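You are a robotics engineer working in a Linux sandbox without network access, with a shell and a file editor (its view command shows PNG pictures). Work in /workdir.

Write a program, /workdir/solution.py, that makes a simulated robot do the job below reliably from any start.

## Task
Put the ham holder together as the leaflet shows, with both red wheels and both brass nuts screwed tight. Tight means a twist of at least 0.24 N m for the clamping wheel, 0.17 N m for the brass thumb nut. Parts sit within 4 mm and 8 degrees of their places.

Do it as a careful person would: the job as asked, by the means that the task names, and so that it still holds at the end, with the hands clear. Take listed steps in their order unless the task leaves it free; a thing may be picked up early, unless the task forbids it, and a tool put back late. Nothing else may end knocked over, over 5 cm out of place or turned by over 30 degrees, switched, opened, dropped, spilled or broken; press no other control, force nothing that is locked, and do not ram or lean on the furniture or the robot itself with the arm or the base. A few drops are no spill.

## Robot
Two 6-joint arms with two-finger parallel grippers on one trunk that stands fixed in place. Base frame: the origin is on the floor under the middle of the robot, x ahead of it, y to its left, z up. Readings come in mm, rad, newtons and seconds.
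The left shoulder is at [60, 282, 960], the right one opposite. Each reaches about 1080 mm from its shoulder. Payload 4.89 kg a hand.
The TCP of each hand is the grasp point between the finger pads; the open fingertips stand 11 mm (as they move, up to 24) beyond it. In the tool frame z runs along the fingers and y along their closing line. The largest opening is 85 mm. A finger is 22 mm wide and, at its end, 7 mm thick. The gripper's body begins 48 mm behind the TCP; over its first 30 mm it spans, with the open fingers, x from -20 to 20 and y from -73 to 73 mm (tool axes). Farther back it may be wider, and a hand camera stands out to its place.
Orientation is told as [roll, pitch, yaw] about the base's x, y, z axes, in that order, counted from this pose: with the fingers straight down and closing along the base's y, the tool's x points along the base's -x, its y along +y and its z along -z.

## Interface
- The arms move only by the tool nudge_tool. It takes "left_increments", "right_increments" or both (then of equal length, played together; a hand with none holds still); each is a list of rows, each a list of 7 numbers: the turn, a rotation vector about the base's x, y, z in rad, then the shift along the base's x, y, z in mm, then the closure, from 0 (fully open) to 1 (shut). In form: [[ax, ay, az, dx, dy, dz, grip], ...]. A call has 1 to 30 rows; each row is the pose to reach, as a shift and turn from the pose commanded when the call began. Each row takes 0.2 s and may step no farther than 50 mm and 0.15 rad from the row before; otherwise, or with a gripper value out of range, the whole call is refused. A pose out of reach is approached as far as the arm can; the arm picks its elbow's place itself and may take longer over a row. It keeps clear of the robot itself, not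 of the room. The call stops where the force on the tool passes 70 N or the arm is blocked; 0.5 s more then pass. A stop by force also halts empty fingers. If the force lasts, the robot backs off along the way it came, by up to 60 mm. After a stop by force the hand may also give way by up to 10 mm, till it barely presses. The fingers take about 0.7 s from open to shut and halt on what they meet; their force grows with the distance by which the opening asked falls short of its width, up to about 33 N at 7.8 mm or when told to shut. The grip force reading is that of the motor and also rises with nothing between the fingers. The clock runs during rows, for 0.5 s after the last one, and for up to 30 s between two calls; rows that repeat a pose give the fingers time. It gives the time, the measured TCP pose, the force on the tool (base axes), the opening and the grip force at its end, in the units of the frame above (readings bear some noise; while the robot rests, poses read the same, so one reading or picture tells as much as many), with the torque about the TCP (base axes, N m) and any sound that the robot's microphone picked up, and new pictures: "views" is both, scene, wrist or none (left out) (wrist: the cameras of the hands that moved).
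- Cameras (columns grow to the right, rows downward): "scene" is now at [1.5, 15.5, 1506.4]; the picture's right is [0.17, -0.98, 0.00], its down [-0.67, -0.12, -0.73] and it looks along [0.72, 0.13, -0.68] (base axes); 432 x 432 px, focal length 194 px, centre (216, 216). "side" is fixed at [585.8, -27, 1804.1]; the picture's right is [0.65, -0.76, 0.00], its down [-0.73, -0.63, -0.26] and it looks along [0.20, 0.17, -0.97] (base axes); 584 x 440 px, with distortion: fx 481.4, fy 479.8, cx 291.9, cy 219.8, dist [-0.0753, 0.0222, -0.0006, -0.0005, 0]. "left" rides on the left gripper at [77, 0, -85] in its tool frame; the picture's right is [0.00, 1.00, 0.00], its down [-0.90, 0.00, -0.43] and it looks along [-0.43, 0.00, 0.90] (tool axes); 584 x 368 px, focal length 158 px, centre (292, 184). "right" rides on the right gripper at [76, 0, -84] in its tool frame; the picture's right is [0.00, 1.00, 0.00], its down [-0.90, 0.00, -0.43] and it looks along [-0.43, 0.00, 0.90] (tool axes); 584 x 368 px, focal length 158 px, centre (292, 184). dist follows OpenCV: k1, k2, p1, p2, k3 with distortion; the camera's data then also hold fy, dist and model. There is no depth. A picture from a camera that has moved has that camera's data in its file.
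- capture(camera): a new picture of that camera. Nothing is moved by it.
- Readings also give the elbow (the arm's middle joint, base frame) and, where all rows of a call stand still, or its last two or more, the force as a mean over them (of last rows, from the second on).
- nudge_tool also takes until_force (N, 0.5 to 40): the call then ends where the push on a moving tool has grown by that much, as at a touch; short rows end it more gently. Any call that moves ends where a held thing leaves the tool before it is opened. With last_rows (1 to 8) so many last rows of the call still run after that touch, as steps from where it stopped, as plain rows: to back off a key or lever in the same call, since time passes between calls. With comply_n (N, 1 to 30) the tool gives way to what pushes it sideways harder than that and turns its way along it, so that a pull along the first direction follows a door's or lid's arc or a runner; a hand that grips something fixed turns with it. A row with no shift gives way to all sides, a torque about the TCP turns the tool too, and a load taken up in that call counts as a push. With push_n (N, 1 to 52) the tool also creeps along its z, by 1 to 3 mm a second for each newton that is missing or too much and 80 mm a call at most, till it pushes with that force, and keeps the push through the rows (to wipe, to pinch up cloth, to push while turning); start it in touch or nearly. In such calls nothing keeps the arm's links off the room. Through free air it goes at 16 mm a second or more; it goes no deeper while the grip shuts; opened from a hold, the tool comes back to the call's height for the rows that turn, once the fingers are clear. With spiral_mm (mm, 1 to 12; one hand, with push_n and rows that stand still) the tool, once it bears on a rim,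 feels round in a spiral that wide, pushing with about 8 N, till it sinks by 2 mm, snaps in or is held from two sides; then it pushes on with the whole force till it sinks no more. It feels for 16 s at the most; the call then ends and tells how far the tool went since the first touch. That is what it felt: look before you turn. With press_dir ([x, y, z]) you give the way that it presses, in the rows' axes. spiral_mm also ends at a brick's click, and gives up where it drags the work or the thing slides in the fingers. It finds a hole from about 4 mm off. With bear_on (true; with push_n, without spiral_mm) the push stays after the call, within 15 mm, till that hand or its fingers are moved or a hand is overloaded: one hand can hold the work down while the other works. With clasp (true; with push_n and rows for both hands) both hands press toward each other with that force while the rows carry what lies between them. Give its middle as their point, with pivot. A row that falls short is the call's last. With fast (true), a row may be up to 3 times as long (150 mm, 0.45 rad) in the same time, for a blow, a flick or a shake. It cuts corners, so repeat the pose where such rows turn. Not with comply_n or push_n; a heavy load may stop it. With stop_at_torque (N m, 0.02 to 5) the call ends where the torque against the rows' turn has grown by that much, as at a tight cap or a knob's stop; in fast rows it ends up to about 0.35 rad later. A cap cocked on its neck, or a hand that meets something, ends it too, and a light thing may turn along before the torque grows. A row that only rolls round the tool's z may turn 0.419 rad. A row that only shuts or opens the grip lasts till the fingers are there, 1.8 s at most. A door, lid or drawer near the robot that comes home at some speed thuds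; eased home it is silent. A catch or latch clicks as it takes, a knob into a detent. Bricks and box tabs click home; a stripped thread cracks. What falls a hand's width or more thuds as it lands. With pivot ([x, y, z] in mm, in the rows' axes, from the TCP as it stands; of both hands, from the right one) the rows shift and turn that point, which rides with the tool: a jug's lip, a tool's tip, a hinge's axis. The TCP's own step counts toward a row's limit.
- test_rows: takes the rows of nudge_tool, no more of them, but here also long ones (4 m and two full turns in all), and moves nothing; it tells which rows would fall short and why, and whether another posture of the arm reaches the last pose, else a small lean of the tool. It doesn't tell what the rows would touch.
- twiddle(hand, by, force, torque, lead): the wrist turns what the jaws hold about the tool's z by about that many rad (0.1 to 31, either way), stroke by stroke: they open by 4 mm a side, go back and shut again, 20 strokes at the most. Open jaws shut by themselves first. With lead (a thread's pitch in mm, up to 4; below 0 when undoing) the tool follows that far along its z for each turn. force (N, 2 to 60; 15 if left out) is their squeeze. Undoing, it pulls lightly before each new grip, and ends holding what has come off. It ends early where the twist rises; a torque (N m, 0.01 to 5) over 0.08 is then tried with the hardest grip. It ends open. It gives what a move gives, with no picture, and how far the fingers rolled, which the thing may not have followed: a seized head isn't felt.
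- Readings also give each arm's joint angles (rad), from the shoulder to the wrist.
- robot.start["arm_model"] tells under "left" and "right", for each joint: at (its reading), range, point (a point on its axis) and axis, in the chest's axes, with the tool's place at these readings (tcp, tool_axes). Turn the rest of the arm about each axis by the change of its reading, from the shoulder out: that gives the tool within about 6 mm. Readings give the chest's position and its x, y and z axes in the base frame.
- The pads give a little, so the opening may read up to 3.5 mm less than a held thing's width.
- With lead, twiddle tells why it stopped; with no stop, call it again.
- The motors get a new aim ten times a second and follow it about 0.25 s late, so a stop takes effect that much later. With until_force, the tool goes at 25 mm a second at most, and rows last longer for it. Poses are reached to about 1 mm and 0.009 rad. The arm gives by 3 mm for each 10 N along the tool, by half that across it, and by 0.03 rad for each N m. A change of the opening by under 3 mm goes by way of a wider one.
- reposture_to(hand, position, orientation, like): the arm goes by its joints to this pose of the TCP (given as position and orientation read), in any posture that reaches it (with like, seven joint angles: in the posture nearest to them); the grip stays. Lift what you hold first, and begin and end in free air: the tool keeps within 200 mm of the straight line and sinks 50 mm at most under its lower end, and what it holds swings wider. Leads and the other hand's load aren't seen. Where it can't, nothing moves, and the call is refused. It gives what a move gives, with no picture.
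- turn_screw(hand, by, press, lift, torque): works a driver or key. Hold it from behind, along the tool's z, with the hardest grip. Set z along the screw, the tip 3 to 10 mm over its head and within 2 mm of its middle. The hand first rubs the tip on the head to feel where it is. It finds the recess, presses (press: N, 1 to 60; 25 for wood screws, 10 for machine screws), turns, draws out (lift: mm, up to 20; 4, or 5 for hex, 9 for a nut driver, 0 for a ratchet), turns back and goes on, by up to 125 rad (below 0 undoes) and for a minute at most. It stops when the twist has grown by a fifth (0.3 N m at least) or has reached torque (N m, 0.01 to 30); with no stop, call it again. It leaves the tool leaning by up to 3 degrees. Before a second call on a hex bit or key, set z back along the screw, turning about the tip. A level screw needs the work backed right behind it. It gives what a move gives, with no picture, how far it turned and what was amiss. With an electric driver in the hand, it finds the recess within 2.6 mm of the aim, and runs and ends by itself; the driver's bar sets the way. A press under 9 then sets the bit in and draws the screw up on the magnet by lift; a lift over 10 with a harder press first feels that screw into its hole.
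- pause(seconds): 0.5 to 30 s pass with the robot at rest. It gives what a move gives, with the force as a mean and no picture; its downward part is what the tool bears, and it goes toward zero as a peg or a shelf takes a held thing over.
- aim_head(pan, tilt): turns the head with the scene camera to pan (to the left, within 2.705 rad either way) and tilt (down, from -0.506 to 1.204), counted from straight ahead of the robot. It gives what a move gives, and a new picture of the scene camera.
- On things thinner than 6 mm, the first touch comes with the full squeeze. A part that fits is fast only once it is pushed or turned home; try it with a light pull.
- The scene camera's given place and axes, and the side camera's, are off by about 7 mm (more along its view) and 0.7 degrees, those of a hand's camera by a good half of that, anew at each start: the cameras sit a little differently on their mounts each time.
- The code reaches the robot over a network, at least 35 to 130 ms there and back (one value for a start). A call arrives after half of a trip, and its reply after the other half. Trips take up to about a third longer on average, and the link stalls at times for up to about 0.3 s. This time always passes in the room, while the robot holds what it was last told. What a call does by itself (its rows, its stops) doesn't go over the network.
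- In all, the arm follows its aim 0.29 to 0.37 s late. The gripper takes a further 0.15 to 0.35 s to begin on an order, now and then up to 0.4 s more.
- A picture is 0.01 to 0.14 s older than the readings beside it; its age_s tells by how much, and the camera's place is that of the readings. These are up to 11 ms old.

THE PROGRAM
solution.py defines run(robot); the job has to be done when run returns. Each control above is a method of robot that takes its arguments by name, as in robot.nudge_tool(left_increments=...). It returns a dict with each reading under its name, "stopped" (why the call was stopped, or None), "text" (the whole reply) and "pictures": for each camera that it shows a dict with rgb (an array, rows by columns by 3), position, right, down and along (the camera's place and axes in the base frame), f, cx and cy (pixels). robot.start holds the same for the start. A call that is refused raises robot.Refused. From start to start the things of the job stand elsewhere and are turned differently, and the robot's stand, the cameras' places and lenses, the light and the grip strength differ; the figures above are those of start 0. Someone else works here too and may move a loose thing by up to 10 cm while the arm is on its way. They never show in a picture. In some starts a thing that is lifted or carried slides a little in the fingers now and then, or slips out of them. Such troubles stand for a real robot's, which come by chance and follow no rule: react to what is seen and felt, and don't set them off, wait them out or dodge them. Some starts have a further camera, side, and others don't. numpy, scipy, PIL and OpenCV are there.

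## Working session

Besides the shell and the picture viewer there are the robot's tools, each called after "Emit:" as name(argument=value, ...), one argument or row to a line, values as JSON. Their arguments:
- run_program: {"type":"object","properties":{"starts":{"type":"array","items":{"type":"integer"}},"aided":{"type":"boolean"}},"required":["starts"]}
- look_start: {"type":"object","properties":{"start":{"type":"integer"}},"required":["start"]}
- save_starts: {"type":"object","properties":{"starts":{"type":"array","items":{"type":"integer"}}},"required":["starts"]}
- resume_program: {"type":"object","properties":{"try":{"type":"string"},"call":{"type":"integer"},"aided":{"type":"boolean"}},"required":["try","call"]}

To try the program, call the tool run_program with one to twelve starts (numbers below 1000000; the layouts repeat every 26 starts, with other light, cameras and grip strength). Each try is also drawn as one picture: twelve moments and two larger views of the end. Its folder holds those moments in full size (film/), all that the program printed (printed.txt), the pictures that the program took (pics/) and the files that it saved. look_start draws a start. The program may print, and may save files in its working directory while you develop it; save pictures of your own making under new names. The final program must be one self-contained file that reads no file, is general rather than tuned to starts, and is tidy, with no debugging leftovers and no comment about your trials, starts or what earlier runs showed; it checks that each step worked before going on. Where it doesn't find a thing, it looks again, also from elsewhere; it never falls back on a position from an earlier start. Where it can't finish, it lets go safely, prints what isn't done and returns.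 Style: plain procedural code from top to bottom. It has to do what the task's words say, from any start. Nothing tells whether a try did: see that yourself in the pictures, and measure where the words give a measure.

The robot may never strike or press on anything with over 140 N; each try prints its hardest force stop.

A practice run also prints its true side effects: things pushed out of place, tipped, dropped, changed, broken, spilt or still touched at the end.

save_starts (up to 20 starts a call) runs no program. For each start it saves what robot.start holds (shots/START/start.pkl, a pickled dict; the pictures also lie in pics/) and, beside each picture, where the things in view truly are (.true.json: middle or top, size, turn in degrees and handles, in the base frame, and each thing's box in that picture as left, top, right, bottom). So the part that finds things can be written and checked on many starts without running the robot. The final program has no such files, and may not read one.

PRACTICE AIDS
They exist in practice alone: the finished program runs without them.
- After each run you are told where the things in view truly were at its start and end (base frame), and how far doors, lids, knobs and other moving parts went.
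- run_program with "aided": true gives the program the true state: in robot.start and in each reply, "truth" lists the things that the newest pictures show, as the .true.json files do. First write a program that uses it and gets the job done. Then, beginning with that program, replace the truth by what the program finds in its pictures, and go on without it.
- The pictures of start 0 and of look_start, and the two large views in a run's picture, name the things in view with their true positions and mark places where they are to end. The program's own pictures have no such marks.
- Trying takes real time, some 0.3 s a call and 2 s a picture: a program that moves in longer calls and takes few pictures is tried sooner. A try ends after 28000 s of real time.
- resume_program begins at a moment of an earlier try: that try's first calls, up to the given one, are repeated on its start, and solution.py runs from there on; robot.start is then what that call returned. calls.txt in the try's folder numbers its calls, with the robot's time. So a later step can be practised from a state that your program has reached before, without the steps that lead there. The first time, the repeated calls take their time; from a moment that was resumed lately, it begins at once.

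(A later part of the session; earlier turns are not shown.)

```bash
cd /workdir; ls; wc -l src/*.py; cat src/a_models.py
```

```text
P.pkl
P2.pkl
ba.py
build.py
cal0.pkl
dev.py
e1.py
e2.py
e3.py
free.pkl
hook.py
lay.py
meas.py
meas2.py
meas3.py
mont.py
pics
runs
shots
show.py
solution.py
sr.py
src
start0
t1.py
t2.py
t3.py
t4.py
t5.py
t6.py
t7.py
t8.py
t9.py
tabmap.py
tri.py
up.py
v
x1.py
x2.py
x3.py
x4.py
x5.py
x6.py
x7.py
xc.py
xlib.py
  215 src/a_models.py
  212 src/b_vision.py
  225 src/c_search.py
  203 src/d_motion.py
  216 src/e_grasps.py
  272 src/f_steps.py
  136 src/g_run.py
 1479 total
"""Put the ham holder together as its leaflet shows.

The hand cameras are calibrated on the parts themselves, and every part is located by fitting
its edge model to the pictures: on the table, in the fingers and again once it is in place.
The left hand does the fitting with its fingers upright. The board is slid to where that hand
reaches all of it, and parts that lie out of its reach are first brought nearer.

Lengths are in mm, angles in rad, poses are 4 x 4 matrices in the base frame.
"""
from functools import lru_cache
from itertools import product

import cv2
import numpy as np
from scipy.fft import irfft2, rfft2
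from scipy.ndimage import distance_transform_edt
from scipy.spatial import ConvexHull, cKDTree
from scipy.spatial.transform import Rotation


# ---------------------------------------------------------------- geometry

def pose(xyz=(0, 0, 0), turn=(0, 0, 0)):
    T = np.eye(4)
    T[:3, :3] = Rotation.from_rotvec(turn).as_matrix()
    T[:3, 3] = xyz
    return T


def flat(x, y, z, yaw=0.0):
    return pose((x, y, z), (0, 0, yaw))


def moved(T, points):
    return np.asarray(points, float) @ T[:3, :3].T + T[:3, 3]


def inv(T):
    return np.linalg.inv(T)


def yaw_of(T):
    return np.arctan2(T[1, 0] - T[0, 1], T[0, 0] + T[1, 1])


def tilt_of(T):
    return np.arccos(np.clip(T[2, 2], -1, 1))


def turn_of(T):
    return Rotation.from_matrix(T[:3, :3]).as_rotvec()


def wrap(angle, period=2 * np.pi):
    return (angle + period / 2) % period - period / 2


def length(v):
    return np.linalg.norm(v, axis=-1)


def unit(v):
    return v / (length(v)[..., None] + 1e-12)


# ---------------------------------------------------------------- shapes of the parts

def box(x0, x1, y0, y1, z0, z1):
    return np.array([(x, y, z) for x in (x0, x1) for y in (y0, y1) for z in (z0, z1)], float)


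def ring(r, z, x=0.0, y=0.0, n=24):
    a = np.arange(n) * 2 * np.pi / n
    return np.c_[x + r * np.cos(a), y + r * np.sin(a), np.full(n, float(z))]


def peg(r, z0, z1, x=0.0, y=0.0, chamfer=0.0, n=24):
    rings = [ring(r, z0, x, y, n), ring(r, z1 - chamfer, x, y, n), ring(r - chamfer, z1, x, y, n)]
    return np.vstack(rings)


def mirrored(half_width, corners):
    """A (y, z) profile drawn out along x, and its mirror image."""
    return [np.array([(x, side * y, z) for x in (-half_width, half_width) for y, z in corners], float)
            for side in (1, -1)]


def planes_of(points):
    return np.unique(ConvexHull(points).equations.round(6), axis=0)


def depth_in(planes, points):
    """How far points lie inside a convex solid; below 0 they are outside."""
    return -(points @ planes[:, :3].T + planes[:, 3]).max(1)


def hull_edges(points, spacing):
    """Samples along a convex solid's edges: place, tangent, both face normals, spacing."""
    hull = ConvexHull(points)
    rows = []
    for i, (corners, others) in enumerate(zip(hull.simplices, hull.neighbors)):
        for k, j in enumerate(others):
            a, b = hull.equations[i, :3], hull.equations[j, :3]
            if i < j and a @ b < 0.9999:
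                p, q = points[np.delete(corners, k)]
                n = max(1, int(length(q - p) / spacing))
                rows += [[*(p + (q - p) * (m + 0.5) / n), *unit(q - p), *a, *b, length(q - p) / n]
                         for m in range(n)]
    return np.array(rows)


def hull_skin(points, spacing):
    """Evenly strewn samples of a convex solid's surface: place and normal."""
    hull = ConvexHull(points)
    a, b, c = points[hull.simplices].transpose(1, 0, 2)
    area = np.cumsum(length(np.cross(b - a, c - a)) / 2)
    k = np.arange(max(12, int(area[-1] / spacing ** 2))) + 0.5
    face = np.searchsorted(area, k / len(k) * area[-1])
    u, v = np.sqrt(k * 0.7549 % 1)[:, None], (k * 0.5698 % 1)[:, None]
    return np.c_[a[face] * (1 - u) + b[face] * u * (1 - v) + c[face] * u * v, hull.equations[face, :3]]


def shape(colour, pieces, studs=(), rims=(), period=2 * np.pi, spacing=2.0, hollow=False):
    """The model of a part, from convex pieces, studs on them and the rims (r, z, x, y) of holes.

    period is the turn about its upright axis after which it looks the same. A hollow part is open
    within its last rim, down to its first.
    """
    solids = [*pieces, *studs]
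    planes = [planes_of(s) for s in solids]
    edges, skin = [], []
    for i, solid in enumerate(solids):
        e = hull_edges(solid, spacing if i < len(pieces) else 2.0)
        s = hull_skin(solid, 1.5 * spacing if i < len(pieces) else 4.0)
        for other in planes[:i] + planes[i + 1:]:
            e = e[depth_in(other, e[:, :3]) < -0.01]
            s = s[depth_in(other, s[:, :3]) < -0.01]
        edges.append(e)
        skin.append(s)
    for r, z, x, y in rims:
        n = int(max(12, np.pi * r))
        up = np.tile([0.0, 0.0, 1.0 if z > 0 else -1.0], (n, 1))
        tangent = np.cross(up, ring(1, 0, n=n))
        edges.append(np.c_[ring(r, z, x, y, n), tangent, up, 0 * up, np.full(n, 2 * np.pi * r / n)])
    corners = np.vstack(solids)
    cloud = np.vstack([corners] + [s[:, :3] for s in skin])
    if hollow:
        cloud[length(cloud[:, :2]) < rims[-1][0], 2] = rims[0][1]
    return dict(colour=colour, period=period, planes=planes, solids=solids, hollow=hollow, edges=np.vstack(edges),
                skin=np.vstack(skin[:len(pieces)]), cloud=cloud, corners=corners[ConvexHull(corners).vertices],
                radius=length(corners[:, :2]).max(), height=corners[:, 2].max())


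# Each part has its origin in its underside; on the board, all x axes point to the rod's end.
BOARD_TOP, BOSS_X, STUD_TOP, POST_X, ROD_TOP = 24.0, -115.0, 45.0, 140.0, 169.0
HOLE_X, ARM_STUD_X, ARM_STUD_Y, ARM_STUD_TOP = 25.0, -50.0, 60.0, 64.0
ROUND = 1e-6

SHAPES = {
    "board": shape(
        "wood", [np.vstack([box(-200 + i, 200 - i, -75 + i, 75 - i, 4.3 + z, BOARD_TOP - z)
                            for i, z in ((0, 3), (0.88, 0.88), (3, 0))])],
        studs=[box(BOSS_X - 9.8, BOSS_X + 9.8, -9.8, 9.8, BOARD_TOP, 29.5),
               peg(3.9, 29.5, STUD_TOP, BOSS_X, chamfer=0.7, n=16),
               peg(6, BOARD_TOP, 38, POST_X - HOLE_X, chamfer=1, n=16),
               peg(4, BOARD_TOP, ROD_TOP, POST_X + HOLE_X, chamfer=0.7, n=16)], spacing=4.0),
    "dish": shape("grey", [np.vstack([ring(58, 0, n=64), ring(66, 17, n=64)])],
                  rims=[(15, 3, 0, 0), (62.5, 17, 0, 0)], period=ROUND, spacing=3.0, hollow=True),
    "cradle": shape(
        "black", [*mirrored(20, [(10.9, 0), (10.9, 4), (42, 0), (42, 4)]),
                  *mirrored(20, [(42, 0), (42, 4), (76, 42), (76, 46)]),
                  box(10.9, 20, -10.9, 10.9, 0, 4), box(-20, -10.9, -10.9, 10.9, 0, 4)], period=np.pi),
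    "wheel": shape("red", [peg(17, 6.7, 20, n=48), peg(13.6, 0, 6.7, n=36)], rims=[(4.45, 20, 0, 0)], period=ROUND),
    "nut": shape("brass", [peg(12.1, 5.3, 16, n=36), peg(8.6, 0, 5.3)], rims=[(3.4, 16, 0, 0)], period=ROUND),
    "holder": shape("white", [box(-20, 20, -20, 20, 0, 20)], period=np.pi / 2),
    "dowel": shape("wood", [peg(6, 0, 32, chamfer=1)], period=ROUND, spacing=1.5),
    "post": shape("wood", [box(-45, 45, -20, 20, 0, 110)],
                  rims=[(6.4, 110, -HOLE_X, 0), (4.65, 110, HOLE_X, 0)], spacing=2.5),
    "arm": shape(
        "brown", [box(-34, 45, -20, 20, 0, 20), box(-66, -34, -75, 75, 0, 20)],
        studs=[peg(2.9, 20, ARM_STUD_TOP, ARM_STUD_X, y, chamfer=0.5, n=12) for y in (-ARM_STUD_Y, ARM_STUD_Y)],
        rims=[(6.35, 20, -HOLE_X, 0), (4.6, 20, HOLE_X, 0)]),
    "saddle": shape("wood", mirrored(14, [(0, 0), (0, 10), (36, 26), (75, 26), (75, 0)]),
                    rims=[(3.55, 26, 0, -ARM_STUD_Y), (3.55, 26, 0, ARM_STUD_Y)], period=np.pi),
    "bar": shape(
        "black", [box(-14, 14, -16, 16, 16, 21), *mirrored(14, [(16, 16), (16, 21), (36, 0), (36, 5)]),
                  *mirrored(14, [(36, 0), (36, 5), (75, 0), (75, 5)])],
        rims=[(3.6, 5, 0, -ARM_STUD_Y), (3.6, 5, 0, ARM_STUD_Y)], period=np.pi),
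}


def tip_reach(gap):
    """How far the fingertips stand beyond the TCP."""
    return float(np.interp(gap, [0, 12, 25, 38.5, 51.4, 68.2, 85.3], [24, 24.4, 24, 22.8, 20.8, 16.8, 11.2]))


def hand_solids(gap):
    """Convex solids that hold the fingers, the gripper's body, the camera and the wrist.

    The hand's frame lies in the TCP, with z up along the gripper, y along the closing line
    and the camera toward -x.
    """
    tip, g = -tip_reach(gap), gap / 2
    knuckle = box(-20, 20, g - 3, g + 31, tip + 52, tip + 62)
    finger = [np.vstack([box(-11, 11, g, g + 7.5, tip, tip + 38), box(-8, 8, g, g + 14, tip + 18, tip + 38)]),
              np.vstack([box(-14, 14, g, g + 22, tip + 38, tip + 42), knuckle]),
              np.vstack([knuckle, box(-20, 20, 14, 48, 52, 95)])]
    return [*finger, *(s * (1, -1, 1) for s in finger), box(-20, 20, -30, 30, 48, 80),
            peg(42, 72, 150, n=12), box(-100, -35, -24, 24, 68, 130), peg(50, 150, 290, n=12)]


@lru_cache(maxsize=None)
def hand_model(gap):
    solids = hand_solids(gap)
    return dict(planes=[planes_of(s) for s in solids], corners=np.vstack(solids))
```

```bash
cd /workdir; cat src/b_vision.py
```

```text
# ---------------------------------------------------------------- what the program knows

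HANDS = ("left", "right")
NOMINAL_TABLE = 740.0
state = {}       # robot, newest readings, table height, camera mounts, map of the table
things = {}      # name -> dict(kind, T, hand that holds it or None, fitted)


def thing(kind, T):
    return dict(kind=kind, T=T, hand=None, fitted=False)


def assembly():
    return [own for own in things.values() if own["fitted"]]


def report(*words):
    print(*words)


# ---------------------------------------------------------------- pictures

def camera_pose(picture):
    T = pose(picture["position"])
    T[:3, :3] = Rotation.from_matrix(np.c_[picture["right"], picture["down"], picture["along"]]).as_matrix()
    return T


def make_view(hand, picture, gap):
    told = camera_pose(picture)
    return dict(hand=hand, told=told, pose=told @ inv(state["mount"][hand]), gap=gap, f=picture["f"],
                centre=np.array([picture["cx"], picture["cy"]]) - 0.5,
                rgb=cv2.GaussianBlur(picture["rgb"].astype(np.float32), (0, 0), 0.6),
                fingers=hand_model(round(gap))["planes"][:8])


def camera_of(view):
    return view["told"] @ state["correction"][view["hand"]]


def project(view, points):
    """Pixels of points, and whether they lie within the picture."""
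    local = moved(inv(camera_of(view)), points)
    pixel = view["centre"] + view["f"] * local[..., :2] / np.maximum(local[..., 2:], 1.0)
    size = np.array(view["rgb"].shape[1::-1])
    return pixel, (local[..., 2] > 20) & (pixel > 2).all(-1) & (pixel < size - 3).all(-1)


def sample(image, pixels):
    pixels = np.asarray(pixels, np.float32)
    if pixels.ndim == 2:
        return sample(image, pixels[:, None])[:, 0]
    return cv2.remap(image, pixels[..., 0], pixels[..., 1], cv2.INTER_LINEAR, borderMode=cv2.BORDER_REPLICATE)


def behind(points, eye, solids, margin):
    """Which points the solids, grown by margin, hide from the eye."""
    hidden = np.zeros(len(points), bool)
    for planes in solids:
        a = points @ planes[:, :3].T + planes[:, 3] - margin
        b = planes[:, :3] @ eye + planes[:, 3] - margin
        s = a / (a - b + 1e-12)
        enters = np.where((a > 0) & (b <= 0), s, 0).max(1)
        leaves = np.where((a <= 0) & (b > 0), s, 1).min(1)
        hidden |= (enters < leaves) & ~((a > 0) & (b > 0)).any(1)
    return hidden


def in_sight(view, points, own, others):
    """Which points of the thing own are in the picture and not hidden by it, the fingers or others."""
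    eye = camera_of(view)[:3, 3]
    seen = project(view, points)[1]
    if not seen.any():
        return seen
    aim = unit(points[seen] - eye)
    index = np.flatnonzero(seen)
    blockers = [(view["pose"], view["fingers"], 1.0)]
    for other in [own] + [o for o in others if o is not own]:
        model = SHAPES[other["kind"]]
        middle = moved(other["T"], [0, 0, model["height"] / 2]) - eye
        near = length(np.cross(aim, middle)).min() < np.hypot(model["radius"], model["height"] / 2)
        if near and not (model["hollow"] and (other is own or own["fitted"] or own["hand"])):
            blockers.append((other["T"], model["planes"], -0.15 if other is own else -0.5))
    for T, solids, margin in blockers:
        index = index[~behind(moved(inv(T), points[index]), moved(inv(T), eye), solids, margin)]
    seen[:] = False
    seen[index] = True
    return seen


def visible_edges(view, own, others):
    """The edge samples of a thing that show in a view: rows of its model, and which are outline."""
    edges = SHAPES[own["kind"]]["edges"]
    to_eye = moved(inv(own["T"]), camera_of(view)[:3, 3]) - edges[:, :3]
    a, b = (to_eye * edges[:, 6:9]).sum(1), (to_eye * edges[:, 9:12]).sum(1)
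    rim = ~edges[:, 9:12].any(1)
    outline = np.where(rim, a > 0, a * b < 0)
    crease = (a > 0) & (b > 0) & ((edges[:, 6:9] * edges[:, 9:12]).sum(1) < 0.75)
    index = np.flatnonzero(outline | crease)
    index = index[in_sight(view, moved(own["T"], edges[index, :3]), own, others)]
    edges, outline = edges[index], outline[index]
    if outline.any() and not outline.all():
        pixel = project(view, moved(own["T"], edges[:, :3]))[0]
        apart = outline | (cKDTree(pixel[outline]).query(pixel)[0] > 3)
        edges, outline = edges[apart], outline[apart]
    return edges, outline


def match_edges(view, own, edges, span):
    """For each edge sample, the picture's edge found across it within about span pixels."""
    points = moved(own["T"], edges[:, :3])
    pixel = project(view, points)[0]
    step = project(view, points + 0.1 * edges[:, 3:6] @ own["T"][:3, :3].T)[0] - pixel
    along = unit(step)
    across = np.c_[-along[:, 1], along[:, 0]]
    s = np.arange(-span - 1.5, span + 1.51, 0.25)
    line = pixel[:, None] + s[:, None] * across[:, None]
    profile = sum(sample(view["rgb"], line + w * along[:, None]) for w in (-0.8, 0, 0.8)) / 3
    slope, s = length(profile[:, 4:] - profile[:, :-4]), s[2:-2]
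    peak = (slope[:, 1:-1] >= slope[:, 2:]) & (slope[:, 1:-1] > slope[:, :-2])
    merit = peak * np.minimum(slope[:, 1:-1], 60) * np.exp(-0.5 * (s[1:-1] / span) ** 2)
    best = merit.argmax(1) + 1
    contrast = slope[np.arange(len(best)), best] * (merit.max(1) > 0)
    share = np.clip(slope - 0.7 * contrast[:, None], 0, None) * (abs(s - s[best, None]) < 1.01)
    offset = (share * s).sum(1) / (share.sum(1) + 1e-9)
    extent = np.minimum(length(step) * 10 * edges[:, 12], 3.0)
    return dict(points=points, across=across, offset=offset, extent=extent,
                sure=np.clip((contrast - 4) / 16, 0, 1))


def slopes(view, match, frame):
    """Change of the matched samples' offsets as they shift along and turn about the axes of frame."""
    camera = camera_of(view)
    local = moved(inv(camera), match["points"])
    n = match["across"]
    grad = np.c_[n, -(n * local[:, :2]).sum(1) / local[:, 2]] * view["f"] / local[:, 2:]
    grad = grad @ camera[:3, :3].T @ frame[:3, :3]
    return np.c_[grad, np.cross(moved(inv(frame), match["points"]), grad)]


def robust_step(J, offset, weight, stiffness, strain, scale):
    """Weighted least squares that discounts outliers, with springs to a first guess."""
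    x = np.zeros(J.shape[1])
    for _ in range(8):
        w = weight / (1 + ((offset - J @ x) / scale) ** 2)
        H = J.T @ (J * w[:, None]) + np.diag(stiffness)
        x = np.linalg.solve(H, J.T @ (w * offset) - stiffness * strain)
    return x


LYING = (30, 30, 0.01, 1e-4, 1e-4, 0.5)      # freedom of a thing that lies flat: x, y, z and the turns


def fit(group, views, freedom=LYING, frame=None, spans=(6, 4, 2.5, 1.5, 1.5), focus=np.inf):
    """Move things as one till their edges meet those in the views; returns the share of outline found.

    freedom tells how far they may shift along and turn about the axes of frame. Edges farther
    than focus from its origin count less.
    """
    frame = pose(group[0]["T"][:3, 3]) if frame is None else frame
    stiffness, strain = 1 / np.array(freedom, float) ** 2, np.zeros(6)
    quality = 0.0
    for span in spans:
        rows = []
        for view, own in product(views, group):
            edges, outline = visible_edges(view, own, things.values())
            if len(edges) > 3:
                m = match_edges(view, own, edges, span)
                nearness = 1 / (1 + (length(m["points"] - frame[:3, 3]) / focus) ** 3)
                rows.append(np.c_[slopes(view, m, frame), m["offset"], m["sure"], m["extent"], outline, nearness])
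        if not rows:
            return 0.0
        rows = np.vstack(rows)
        J, (offset, sure, extent, outline, nearness) = rows[:, :6], rows[:, 6:].T
        x = robust_step(J, offset, sure * extent * nearness * (0.3 + 0.7 * outline), stiffness, strain, span / 3.5)
        strain += x
        for own in group:
            own["T"] = frame @ pose(x[:3], x[3:]) @ inv(frame) @ own["T"]
        found = (abs(offset - J @ x) < 0.9) * np.minimum(2 * sure, 1)
        quality = (found * extent * outline).sum() / ((extent * outline).sum() + 5)
    return quality


def calibrate(views, spans):
    """Fit the cameras' mounts, the table's height and the places of all things to the views at once."""
    lying = [own for own in things.values() if own["kind"] != "dowel"]
    size = 13 + 3 * len(lying)
    stiffness = 1 / np.array(2 * [6, 6, 10, 0.02, 0.02, 0.02] + [30] + len(lying) * [30, 30, 0.5]) ** 2
    strain = np.zeros(size)
    for span in spans:
        rows = []
        for view in views:
            first = 6 * HANDS.index(view["hand"])
            for k, own in enumerate(lying):
                edges, outline = visible_edges(view, own, things.values())
                if len(edges) > 3:
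                    m = match_edges(view, own, edges, span)
                    J = np.zeros((len(edges), size))
                    J[:, first:first + 6] = -slopes(view, m, camera_of(view))
                    J[:, [13 + 3 * k, 14 + 3 * k, 12, 15 + 3 * k]] = \
                        slopes(view, m, pose(own["T"][:3, 3]))[:, [0, 1, 2, 5]]
                    rows.append(np.c_[J, m["offset"], m["sure"] * m["extent"] * (0.3 + 0.7 * outline)])
        rows = np.vstack(rows)
        x = robust_step(rows[:, :size], rows[:, -2], rows[:, -1], stiffness, strain, span / 3.5)
        strain[:13] += x[:13]
        for hand, dx in zip(HANDS, x[:12].reshape(2, 6)):
            state["correction"][hand] = state["correction"][hand] @ pose(dx[:3], dx[3:])
        state["table"] += x[12]
        for own, (dx, dy, turn) in zip(lying, x[13:].reshape(-1, 3)):
            own["T"] = pose((dx, dy, x[12])) @ own["T"] @ flat(0, 0, 0, turn)
```

```bash
cd /workdir; cat src/f_steps.py src/g_run.py
```

```text
# ---------------------------------------------------------------- taking and putting down

IN_FINGERS = (3, 0.3, 3, 0.003, 0.1, 0.005)      # freedom of a held part, in the hand's frame
STEADY = (1, 0.3, 1e-3, 1e-5, 1e-5, 0.002)       # the same, if it has neither sunk nor swung


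def confirm(own, view):
    """Fit a part to a close view, and make sure that it is about where it was."""
    before = own["T"]
    quality = fit([own], [view], freedom_of(own))
    report("  seen", quality, (own["T"] - before)[:3, 3], colour_share(own, [view]))
    if quality < 0.5 or length((own["T"] - before)[:3, 3]) > 8:
        own["T"] = before
        raise Trouble("it is not where it was")
    if own["kind"] == "post":
        seen = own["T"]
        own["T"] = seen @ flat(0, 0, 0, np.pi)
        other = fit([own], [view], spans=(1.5,))
        report("  flipped", other)
        if other > quality + 0.03:
            raise Trouble("its holes lie the other way round")
        own["T"] = seen


def take(hand, own, chosen):
    """Grasp a part where a last look shows it to be."""
    travel(hand, own["T"] @ chosen["take"] @ chosen["back"], chosen["opening"])
    confirm(own, look(hand))
    goal = own["T"] @ chosen["take"]
    home_in(hand, goal @ chosen["back"], 1.2)
    if move(hand, goal, step=8, until_force=5):
        raise Trouble("the fingers met something")
    home_in(hand, goal, 0.7)
    gap = set_opening(hand, 0)
    here = hand_pose(hand)
    report("  gap", gap, reading(hand, "grip_force"), reading(hand, "ft_force"))
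    if not -3.5 < gap - chosen["width"] < 3:
        raise Trouble("the fingers did not get it")
    slide = (inv(here) @ goal)[0, 3] * (not chosen["twist"])
    T = here @ flat(slide, 0, 0) @ inv(chosen["hold"])
    own["T"] = before = flat(T[0, 3], T[1, 3], own["T"][2, 3], yaw_of(T))
    quality = fit([own], [look(hand)], freedom_of(own), spans=(6, 4, 2.5, 1.5) if chosen["twist"] else (3, 2, 1.5))
    report("  in fingers", quality, (own["T"] - before)[:3, 3], np.degrees(yaw_of(own["T"] @ inv(before))))
    own.update(hand=hand, in_hand=inv(here) @ own["T"], gap=gap, grasp=chosen)


def check_hold(own, view):
    """Find how a part sits in the fingers now; returns how far any of it has moved in them."""
    before, here = own["T"], hand_pose(own["hand"])
    corners = SHAPES[own["kind"]]["corners"]
    steady_quality = fit([own], [view], STEADY, flat(*here[:3, 3], yaw_of(here)), spans=(2.5, 1.5))
    steady, own["T"] = own["T"], before
    quality = fit([own], [view], IN_FINGERS, here, spans=(4, 2.5, 1.5, 1.5))
    apart = length(moved(own["T"], corners) - moved(steady, corners)).max()
    change = inv(here) @ own["T"] @ inv(before) @ here
    report("  hold", steady_quality, (inv(here) @ steady @ inv(before) @ here)[:2, 3], "free", quality, apart, change[:3, 3], np.degrees(turn_of(change))[1], reading(own["hand"], "finger_gap"))
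    if apart < 2.2 or quality < steady_quality:
        own["T"] = steady
    own["in_hand"] = inv(here) @ own["T"]
    return length(moved(own["T"], corners) - moved(before, corners)).max()


def holding_at(own, T):
    """The pose of the hand that has the part it holds at T."""
    return T @ inv(own["in_hand"])


def let_go(own):
    """Open the fingers and draw them back; returns a view from there."""
    hand, own["hand"] = own["hand"], None
    set_opening(hand, own["grasp"]["opening"])
    move(hand, drawn_in(hand, hand_pose(hand) @ own["grasp"]["back"]), step=15)
    return look(hand)


def put_down(own, T):
    """Set a held part on the table."""
    hand = own["hand"]
    travel(hand, holding_at(own, raised(T, 14)))
    check_hold(own, look(hand))
    move(hand, holding_at(own, raised(T, 5)), step=5, until_force=4)
    move(hand, holding_at(own, raised(T, -3)), step=1.5, until_force=3)
    own["T"] = flat(*own["T"][:2, 3], T[2, 3], yaw_of(own["T"]))
    confirm(own, let_go(own))


# ---------------------------------------------------------------- seating a part on its pins

def felt(hand):
    """The force and torque on a hand at rest."""
    command("pause", seconds=0.5)
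    return np.r_[reading(hand, "ft_force"), reading(hand, "torque")]


def refit_assembly(view, about):
    """Bring the assembly into line with a view, above all near the pose about."""
    before = things["board"]["T"] @ inv(things["board"]["T"])
    T0 = things["board"]["T"]
    quality = fit(assembly(), [view], (0.5, 0.5, 1e-3, 1e-5, 1e-5, 0.003), pose(about[:3, 3]), (3, 2, 1.5), focus=60)
    D = things["board"]["T"] @ inv(T0)
    report("  assembly", quality, (D @ about - about)[:3, 3], np.degrees(yaw_of(D)))
    return quality


def height_of(own, job):
    return own["T"][2, 3] - place_of(job)[2, 3]


def rub(own, radius, press, swing):
    """Circle and swing a held part a little, bearing down by press mm, so that a caught edge slips in."""
    axis = moved(own["T"], [HOLE_X * (own["kind"] in ("post", "arm")), 0, 0])
    here, angles = hand_pose("left"), np.arange(1, 13) * np.pi / 6
    poses = [flat(*(axis + (radius * np.cos(a), radius * np.sin(a), -press)), swing * np.sin(a)) @ pose(-axis) @ here
             for a in angles]
    follow("left", poses + [raised(here, -press)])


def slide_down(own, job, free):
    """Lower a part along its pins till it bears, giving way to their push."""
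    caught = low = 0
    while caught < 8:
        above, push = height_of(own, job) - job["rests"], felt("left") - free
        report("  push", above, push)
        give = pose((*np.clip(0.12 * push[:2], -1, 1), 0)) @ hand_pose("left")
        if above > 7:
            if not move("left", raised(give, -min(above - 4.5, 50)), step=3, until_force=7):
                continue
        else:
            move("left", raised(give, -above - 4), step=1.2, until_force=5)
            low += 1
            if height_of(own, job) - job["rests"] < 1.2 or low == 3:
                return
        caught += 1
        rub(own, 0.9 + 0.1 * caught, 1.2 + 0.2 * caught, 0.012 * caught)
    raise Trouble("it sticks on its pin")


def seat(own, job, turn):
    """Put a held part over its pins and lower it till it bears."""
    def aim(height):
        return holding_at(own, place_of(job) @ flat(0, 0, height, turn))

    travel("left", aim(job["entry"] + 8))
    free, view = felt("left"), look("left")
    check_hold(own, view)
    refit_assembly(view, raised(place_of(job), job["entry"]))
    for _ in range(3):
        home_in("left", aim(job["entry"] + 2.5))
        report("  hover", (own["T"] - place_of(job))[:3, 3], np.degrees(turn_of(own["T"] @ inv(place_of(job) @ flat(0, 0, 0, turn)))))
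        drop = height_of(own, job) - job["entry"] + 4
        if move("left", raised(hand_pose("left"), -drop), step=1, until_force=3) \
                and height_of(own, job) > job["entry"] - 2:
            report("  blocked", (own["T"] - place_of(job))[:3, 3])
            command("nudge_tool", left_increments=[[0.0] * 6 + [1.0]] * 2, push_n=8, spiral_mm=4, press_dir=[0, 0, -1])
        shift = check_hold(own, look("left"))
        report("  entered", (own["T"] - place_of(job))[:3, 3], shift)
        if height_of(own, job) < job["entry"] - 1.5 and shift < 3:
            break
        move("left", raised(hand_pose("left"), job["entry"] + 8 - height_of(own, job)), step=4)
        view = look("left")
        check_hold(own, view)
        refit_assembly(view, raised(place_of(job), job["entry"]))
    else:
        raise Trouble("it does not go over its pin")
    slide_down(own, job, free)
    report("  bears", (own["T"] - place_of(job))[:3, 3])


# ---------------------------------------------------------------- screwing

ROLL_LIMIT, ROLL_STEP = 2.85, 0.41


def wrist_roll():
    return reading("left", "joint angles")[-1]


def roll(by, sink=0.0, rate=ROLL_STEP, **options):
    """Set the fingers, then turn the left hand about its axis; by is counted anticlockwise from above."""
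    n, axis, grip = int(abs(by) / rate) + 1, hand_pose("left")[:3, 2], state["grip"]["left"]
    rows = [[*(axis * by * k / n).tolist(), 0.0, 0.0, float(-sink * k / n), grip] for k in range(n + 1)]
    return command("nudge_tool", left_increments=rows, **options)["stopped"]


def twist_home(job):
    """Turn on slowly from where a stroke met resistance; True once the part bears the step's torque."""
    while wrist_roll() > -ROLL_LIMIT:
        for _ in range(5):
            roll(-0.03)
            twist = reading("left", "torque")[2]
            if twist > job["torque"]:
                twist = felt("left")[5]
            report("  twist", twist, wrist_roll())
            if twist > job["torque"]:
                return True
            if twist < 0.07 or wrist_roll() < -ROLL_LIMIT - 0.1:
                break
        if twist > 0.6 * job["torque"]:
            return False
        roll(max(-1.3, -ROLL_LIMIT - 0.05 - wrist_roll()), rate=0.05, stop_at_torque=0.15)
    return False


def screw_down(own, job):
    """Turn a wheel or nut down its thread, stroke by stroke, till it is tight."""
    chosen, turned = own["grasp"], 0.0
    own["hand"] = None
    lead, left_over = job["pitch"] / (2 * np.pi), own["T"][2, 3] - place_of(job)[2, 3]
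    for _ in range(20):
        state["grip"]["left"] = 1 - chosen["opening"] / FULL_GAP
        roll(ROLL_LIMIT - wrist_roll())
        here = hand_pose("left")
        error = moved(place_of(job), [0, 0, max(0, left_over - turned * lead) + chosen["hold"][2, 3]]) - here[:3, 3]
        lean = turn_of(flat(0, 0, 0, yaw_of(here)) @ inv(here))
        command("nudge_tool", left_increments=[[*lean.tolist(), *error.tolist(), state["grip"]["left"]]])
        state["grip"]["left"], before = 1.0, wrist_roll()
        stopped = roll(-ROLL_LIMIT - before, (ROLL_LIMIT + before) * lead, stop_at_torque=0.14)
        report("  stroke", turned + before - wrist_roll(), error, reading("left", "ft_force"), reading("left", "torque"), reading("left", "finger_gap"))
        tight = stopped and twist_home(job)
        turned += before - wrist_roll()
        if tight:
            break
    else:
        raise Trouble("it does not come tight")
    if DEV.get("strip"):
        for _ in range(4):
            roll(-0.1, rate=0.03);report("  strip?", felt("left"), wrist_roll())
    state["grip"]["left"] = 1 - chosen["opening"] / FULL_GAP
    roll(-wrist_roll())
    move("left", drawn_in("left", hand_pose("left") @ chosen["back"]), step=15)
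    return look("left")


# ---------------------------------------------------------------- sliding the board

def slide_board():
    """Draw the board by the stud on its boss to where the left hand reaches all of it."""
    board, hold = things["board"], grasp(BOSS_X, 0, 33.5, ACROSS, 8, slack=8, back=35)
    holding = False
    for _ in range(10):
        leg = plan_slide()
        if leg is None:
            break
        if not holding:
            travel("left", board["T"] @ hold["hold"] @ hold["back"], hold["opening"])
            refit_assembly(look("left"), board["T"] @ flat(BOSS_X, 0, STUD_TOP))
            if move("left", board["T"] @ hold["hold"], step=8, until_force=5):
                raise Trouble("the fingers met something")
            home_in("left", board["T"] @ hold["hold"], 1.2)
            holding = set_opening("left", 0) > 4
            report("  stud", reading("left", "finger_gap"))
        leg = leg * min(1, 90 / length(leg))
        slide = slide_of(board)
        for _ in range(8):
            slide = trailed(slide, leg / 8)
        T = flat(*slide[:2], board["T"][2, 3], slide[2]) @ flat(-BOSS_X, 0, 0)
        stopped = move("left", T @ hold["hold"], step=12)
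        change = pose((hand_pose("left") - T @ hold["hold"])[:3, 3] * (1, 1, 0)) @ T @ inv(board["T"])
        for own in assembly():
            own["T"] = change @ own["T"]
        before = board["T"]
        quality = fit([board], [look("left")], (2, 2, 1e-3, 1e-5, 1e-5, 0.1), board["T"] @ flat(BOSS_X, 0, 0), (10, 8, 6, 4, 2.5, 1.5))
        for own in assembly():
            if own is not board:
                own["T"] = board["T"] @ inv(before) @ own["T"]
        report("  slid", leg, stopped, quality, slide_of(board)[:2] - slide[:2], np.degrees([yaw_of(change), slide_of(board)[2] - slide[2]]), reading("left", "ft_force"), reading("left", "finger_gap"), spare_over_board(slide_of(board)))
    if holding:
        set_opening("left", hold["opening"])
        move("left", hand_pose("left") @ hold["back"], step=15)
        refit_assembly(look("left"), board["T"] @ flat(BOSS_X, 0, STUD_TOP))


# ---------------------------------------------------------------- the first look round

SEARCH_ORDER = ("board", "dish", "holder", "arm", "post", "saddle", "cradle", "bar", "wheel 1", "wheel 2",
                "nut 1", "nut 2")
# Hand, x, y, yaw, roll and pitch. The slanted views tell the table's height from the cameras'.
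LOOKOUTS = (("right", 760, -260, -0.8, -0.3, 0), ("right", 940, -130, 0, 0, -0.4), ("right", 780, -20, 0.9, 0.3, 0),
            ("left", 780, 120, -0.9, -0.3, 0), ("left", 930, 220, 0, 0, -0.4), ("left", 700, 300, 0.3, 0, 0.2),
            ("left", 930, 500, 0, 0, -0.4), ("left", 780, 620, 0.9, 0.3, 0))


def survey():
    """Look over the whole table, find all parts and calibrate the hand cameras on them."""
    views = []
    for hand, x, y, yaw, roll, pitch in LOOKOUTS:
        if hand == "left":
            park("right")
        move(hand, pose((x, y, NOMINAL_TABLE + 220), (roll, pitch, 0)) @ flat(0, 0, 0, yaw), step=45)
        felt(hand)
        views.append(look(hand))
    map_the_table(views)
    for name in SEARCH_ORDER:
        own = thing(name.split()[0], np.eye(4))
        own["T"] = candidates(own, views, flat(0, 0, state["table"]), 1)[0][1]
        things[name] = own
    calibrate(views, (8, 6, 4, 2.5, 1.5))
    for name in SEARCH_ORDER:
        quality = locate(things[name], views, [flat(0, 0, state["table"])])
        if quality < 0.7:
            report(name, quality)
    map_the_table(views)
    map_the_leaflet(views)
    things["dowel"] = thing("dowel", raised(things["holder"]["T"], 4))
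    for yaw in (2.2, 0, -2.2):
        H = flat(*things["holder"]["T"][:2, 3], state["table"] + 105, yaw) @ pose((40, 0, 0), (0, -0.2, 0))
        if room("left", H, FULL_GAP, obstacles()) > 15:
            travel("left", H)
            felt("left")
            views.append(look("left"))
    calibrate(views, (4, 2.5, 1.5, 1.5))
    things["dowel"]["T"] = raised(things["holder"]["T"], 4)
    things["board"]["fitted"] = True
    report("calibrated", state["table"], state["correction"]["left"][:3, 3], np.degrees(turn_of(state["correction"]["left"])))


# ---------------------------------------------------------------- looking again

def views_over(point):
    """Two views from above a point of the table, by the nearer hand."""
    hand = "left" if point[1] > 0 else "right"
    park("right" if hand == "left" else "left")
    views = []
    for side in (1, -1):
        H = pose((point[0], point[1] + 45 * side, state["table"] + 190), (0, -0.2, 0)) @ flat(0, 0, 0, 0.6 * side)
        H = drawn_in(hand, H)
        while room(hand, H, FULL_GAP, obstacles()) < 25 and H[2, 3] < state["table"] + 330:
            H = drawn_in(hand, raised(H, 20) @ flat(-8, 0, 0))
        travel(hand, H)
        felt(hand)
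        views.append(look(hand))
    return views


def find_again(own):
    """Look for a part round where it was, then all over the table."""
    views = views_over(own["T"][:3, 3])
    quality = locate(own, views, [flat(0, 0, state["table"])])
    report(" found", quality, own["T"][:3, 3])


# ---------------------------------------------------------------- the job

def bring_within_reach(own, job):
    """Move a part on the table till the left hand can take it for fitting; returns that grasp and its turn."""
    for _ in range(4):
        plan = plan_fitting(own, own["T"], job)
        if plan:
            park("right")
            return plan
        hand, chosen, T = plan_shift(own, job)
        report(" shift", hand, own["T"][:2, 3], T[:2, 3], np.degrees([tilt_of(chosen["take"]), chosen["twist"]]))
        park("right" if hand == "left" else "left")
        take(hand, own, chosen)
        put_down(own, T)
    raise Trouble("it cannot be brought within reach")


def fit_part(job):
    own = things[job["name"]]
    chosen, turn = bring_within_reach(own, job)
    take("left", own, chosen)
    seat(own, job, turn)
    view = screw_down(own, job) if job["pitch"] else let_go(own)
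    refit_assembly(view, place_of(job))
    goal = own["T"] = place_of(job) @ flat(0, 0, 0, turn)
    own["fitted"] = True
    quality = fit([own], [view], freedom_of(own), spans=(4, 2.5, 1.5, 1.5))
    report("  placed", quality, (own["T"] - goal)[:3, 3], np.degrees(yaw_of(own["T"] @ inv(goal))))


def inspect_rod():
    rod = things["board"]["T"] @ flat(POST_X, 0, ROD_TOP)
    travel("left", rod @ flat(-5, 0, 45, np.pi))
    felt("left")
    refit_assembly(look("left"), rod)


def recover(own):
    """Get the hands free after a trouble and find the part again."""
    if own["hand"]:
        raise
    find_again(own)


def do_step(job):
    own = things[job["name"]]
    for _ in range(5):
        report(job["name"])
        try:
            if job["name"] == "wheel 1":
                slide_board()
            if job["name"] == "post":
                inspect_rod()
            return fit_part(job)
        except Trouble as trouble:
            report(f"{job['name']}: {trouble}")
            recover(own)
    raise Trouble("it failed again and again")


def begin(robot):
    state.update(robot=robot, readings=dict(robot.start), grip={hand: 0.0 for hand in HANDS}, blue={},
                 table=NOMINAL_TABLE, correction={hand: np.eye(4) for hand in HANDS}, leaflet=np.zeros((0, 3)))
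    state["mount"] = {hand: inv(hand_pose(hand)) @ camera_pose(robot.start["pictures"][hand]) for hand in HANDS}
    things.clear()
```

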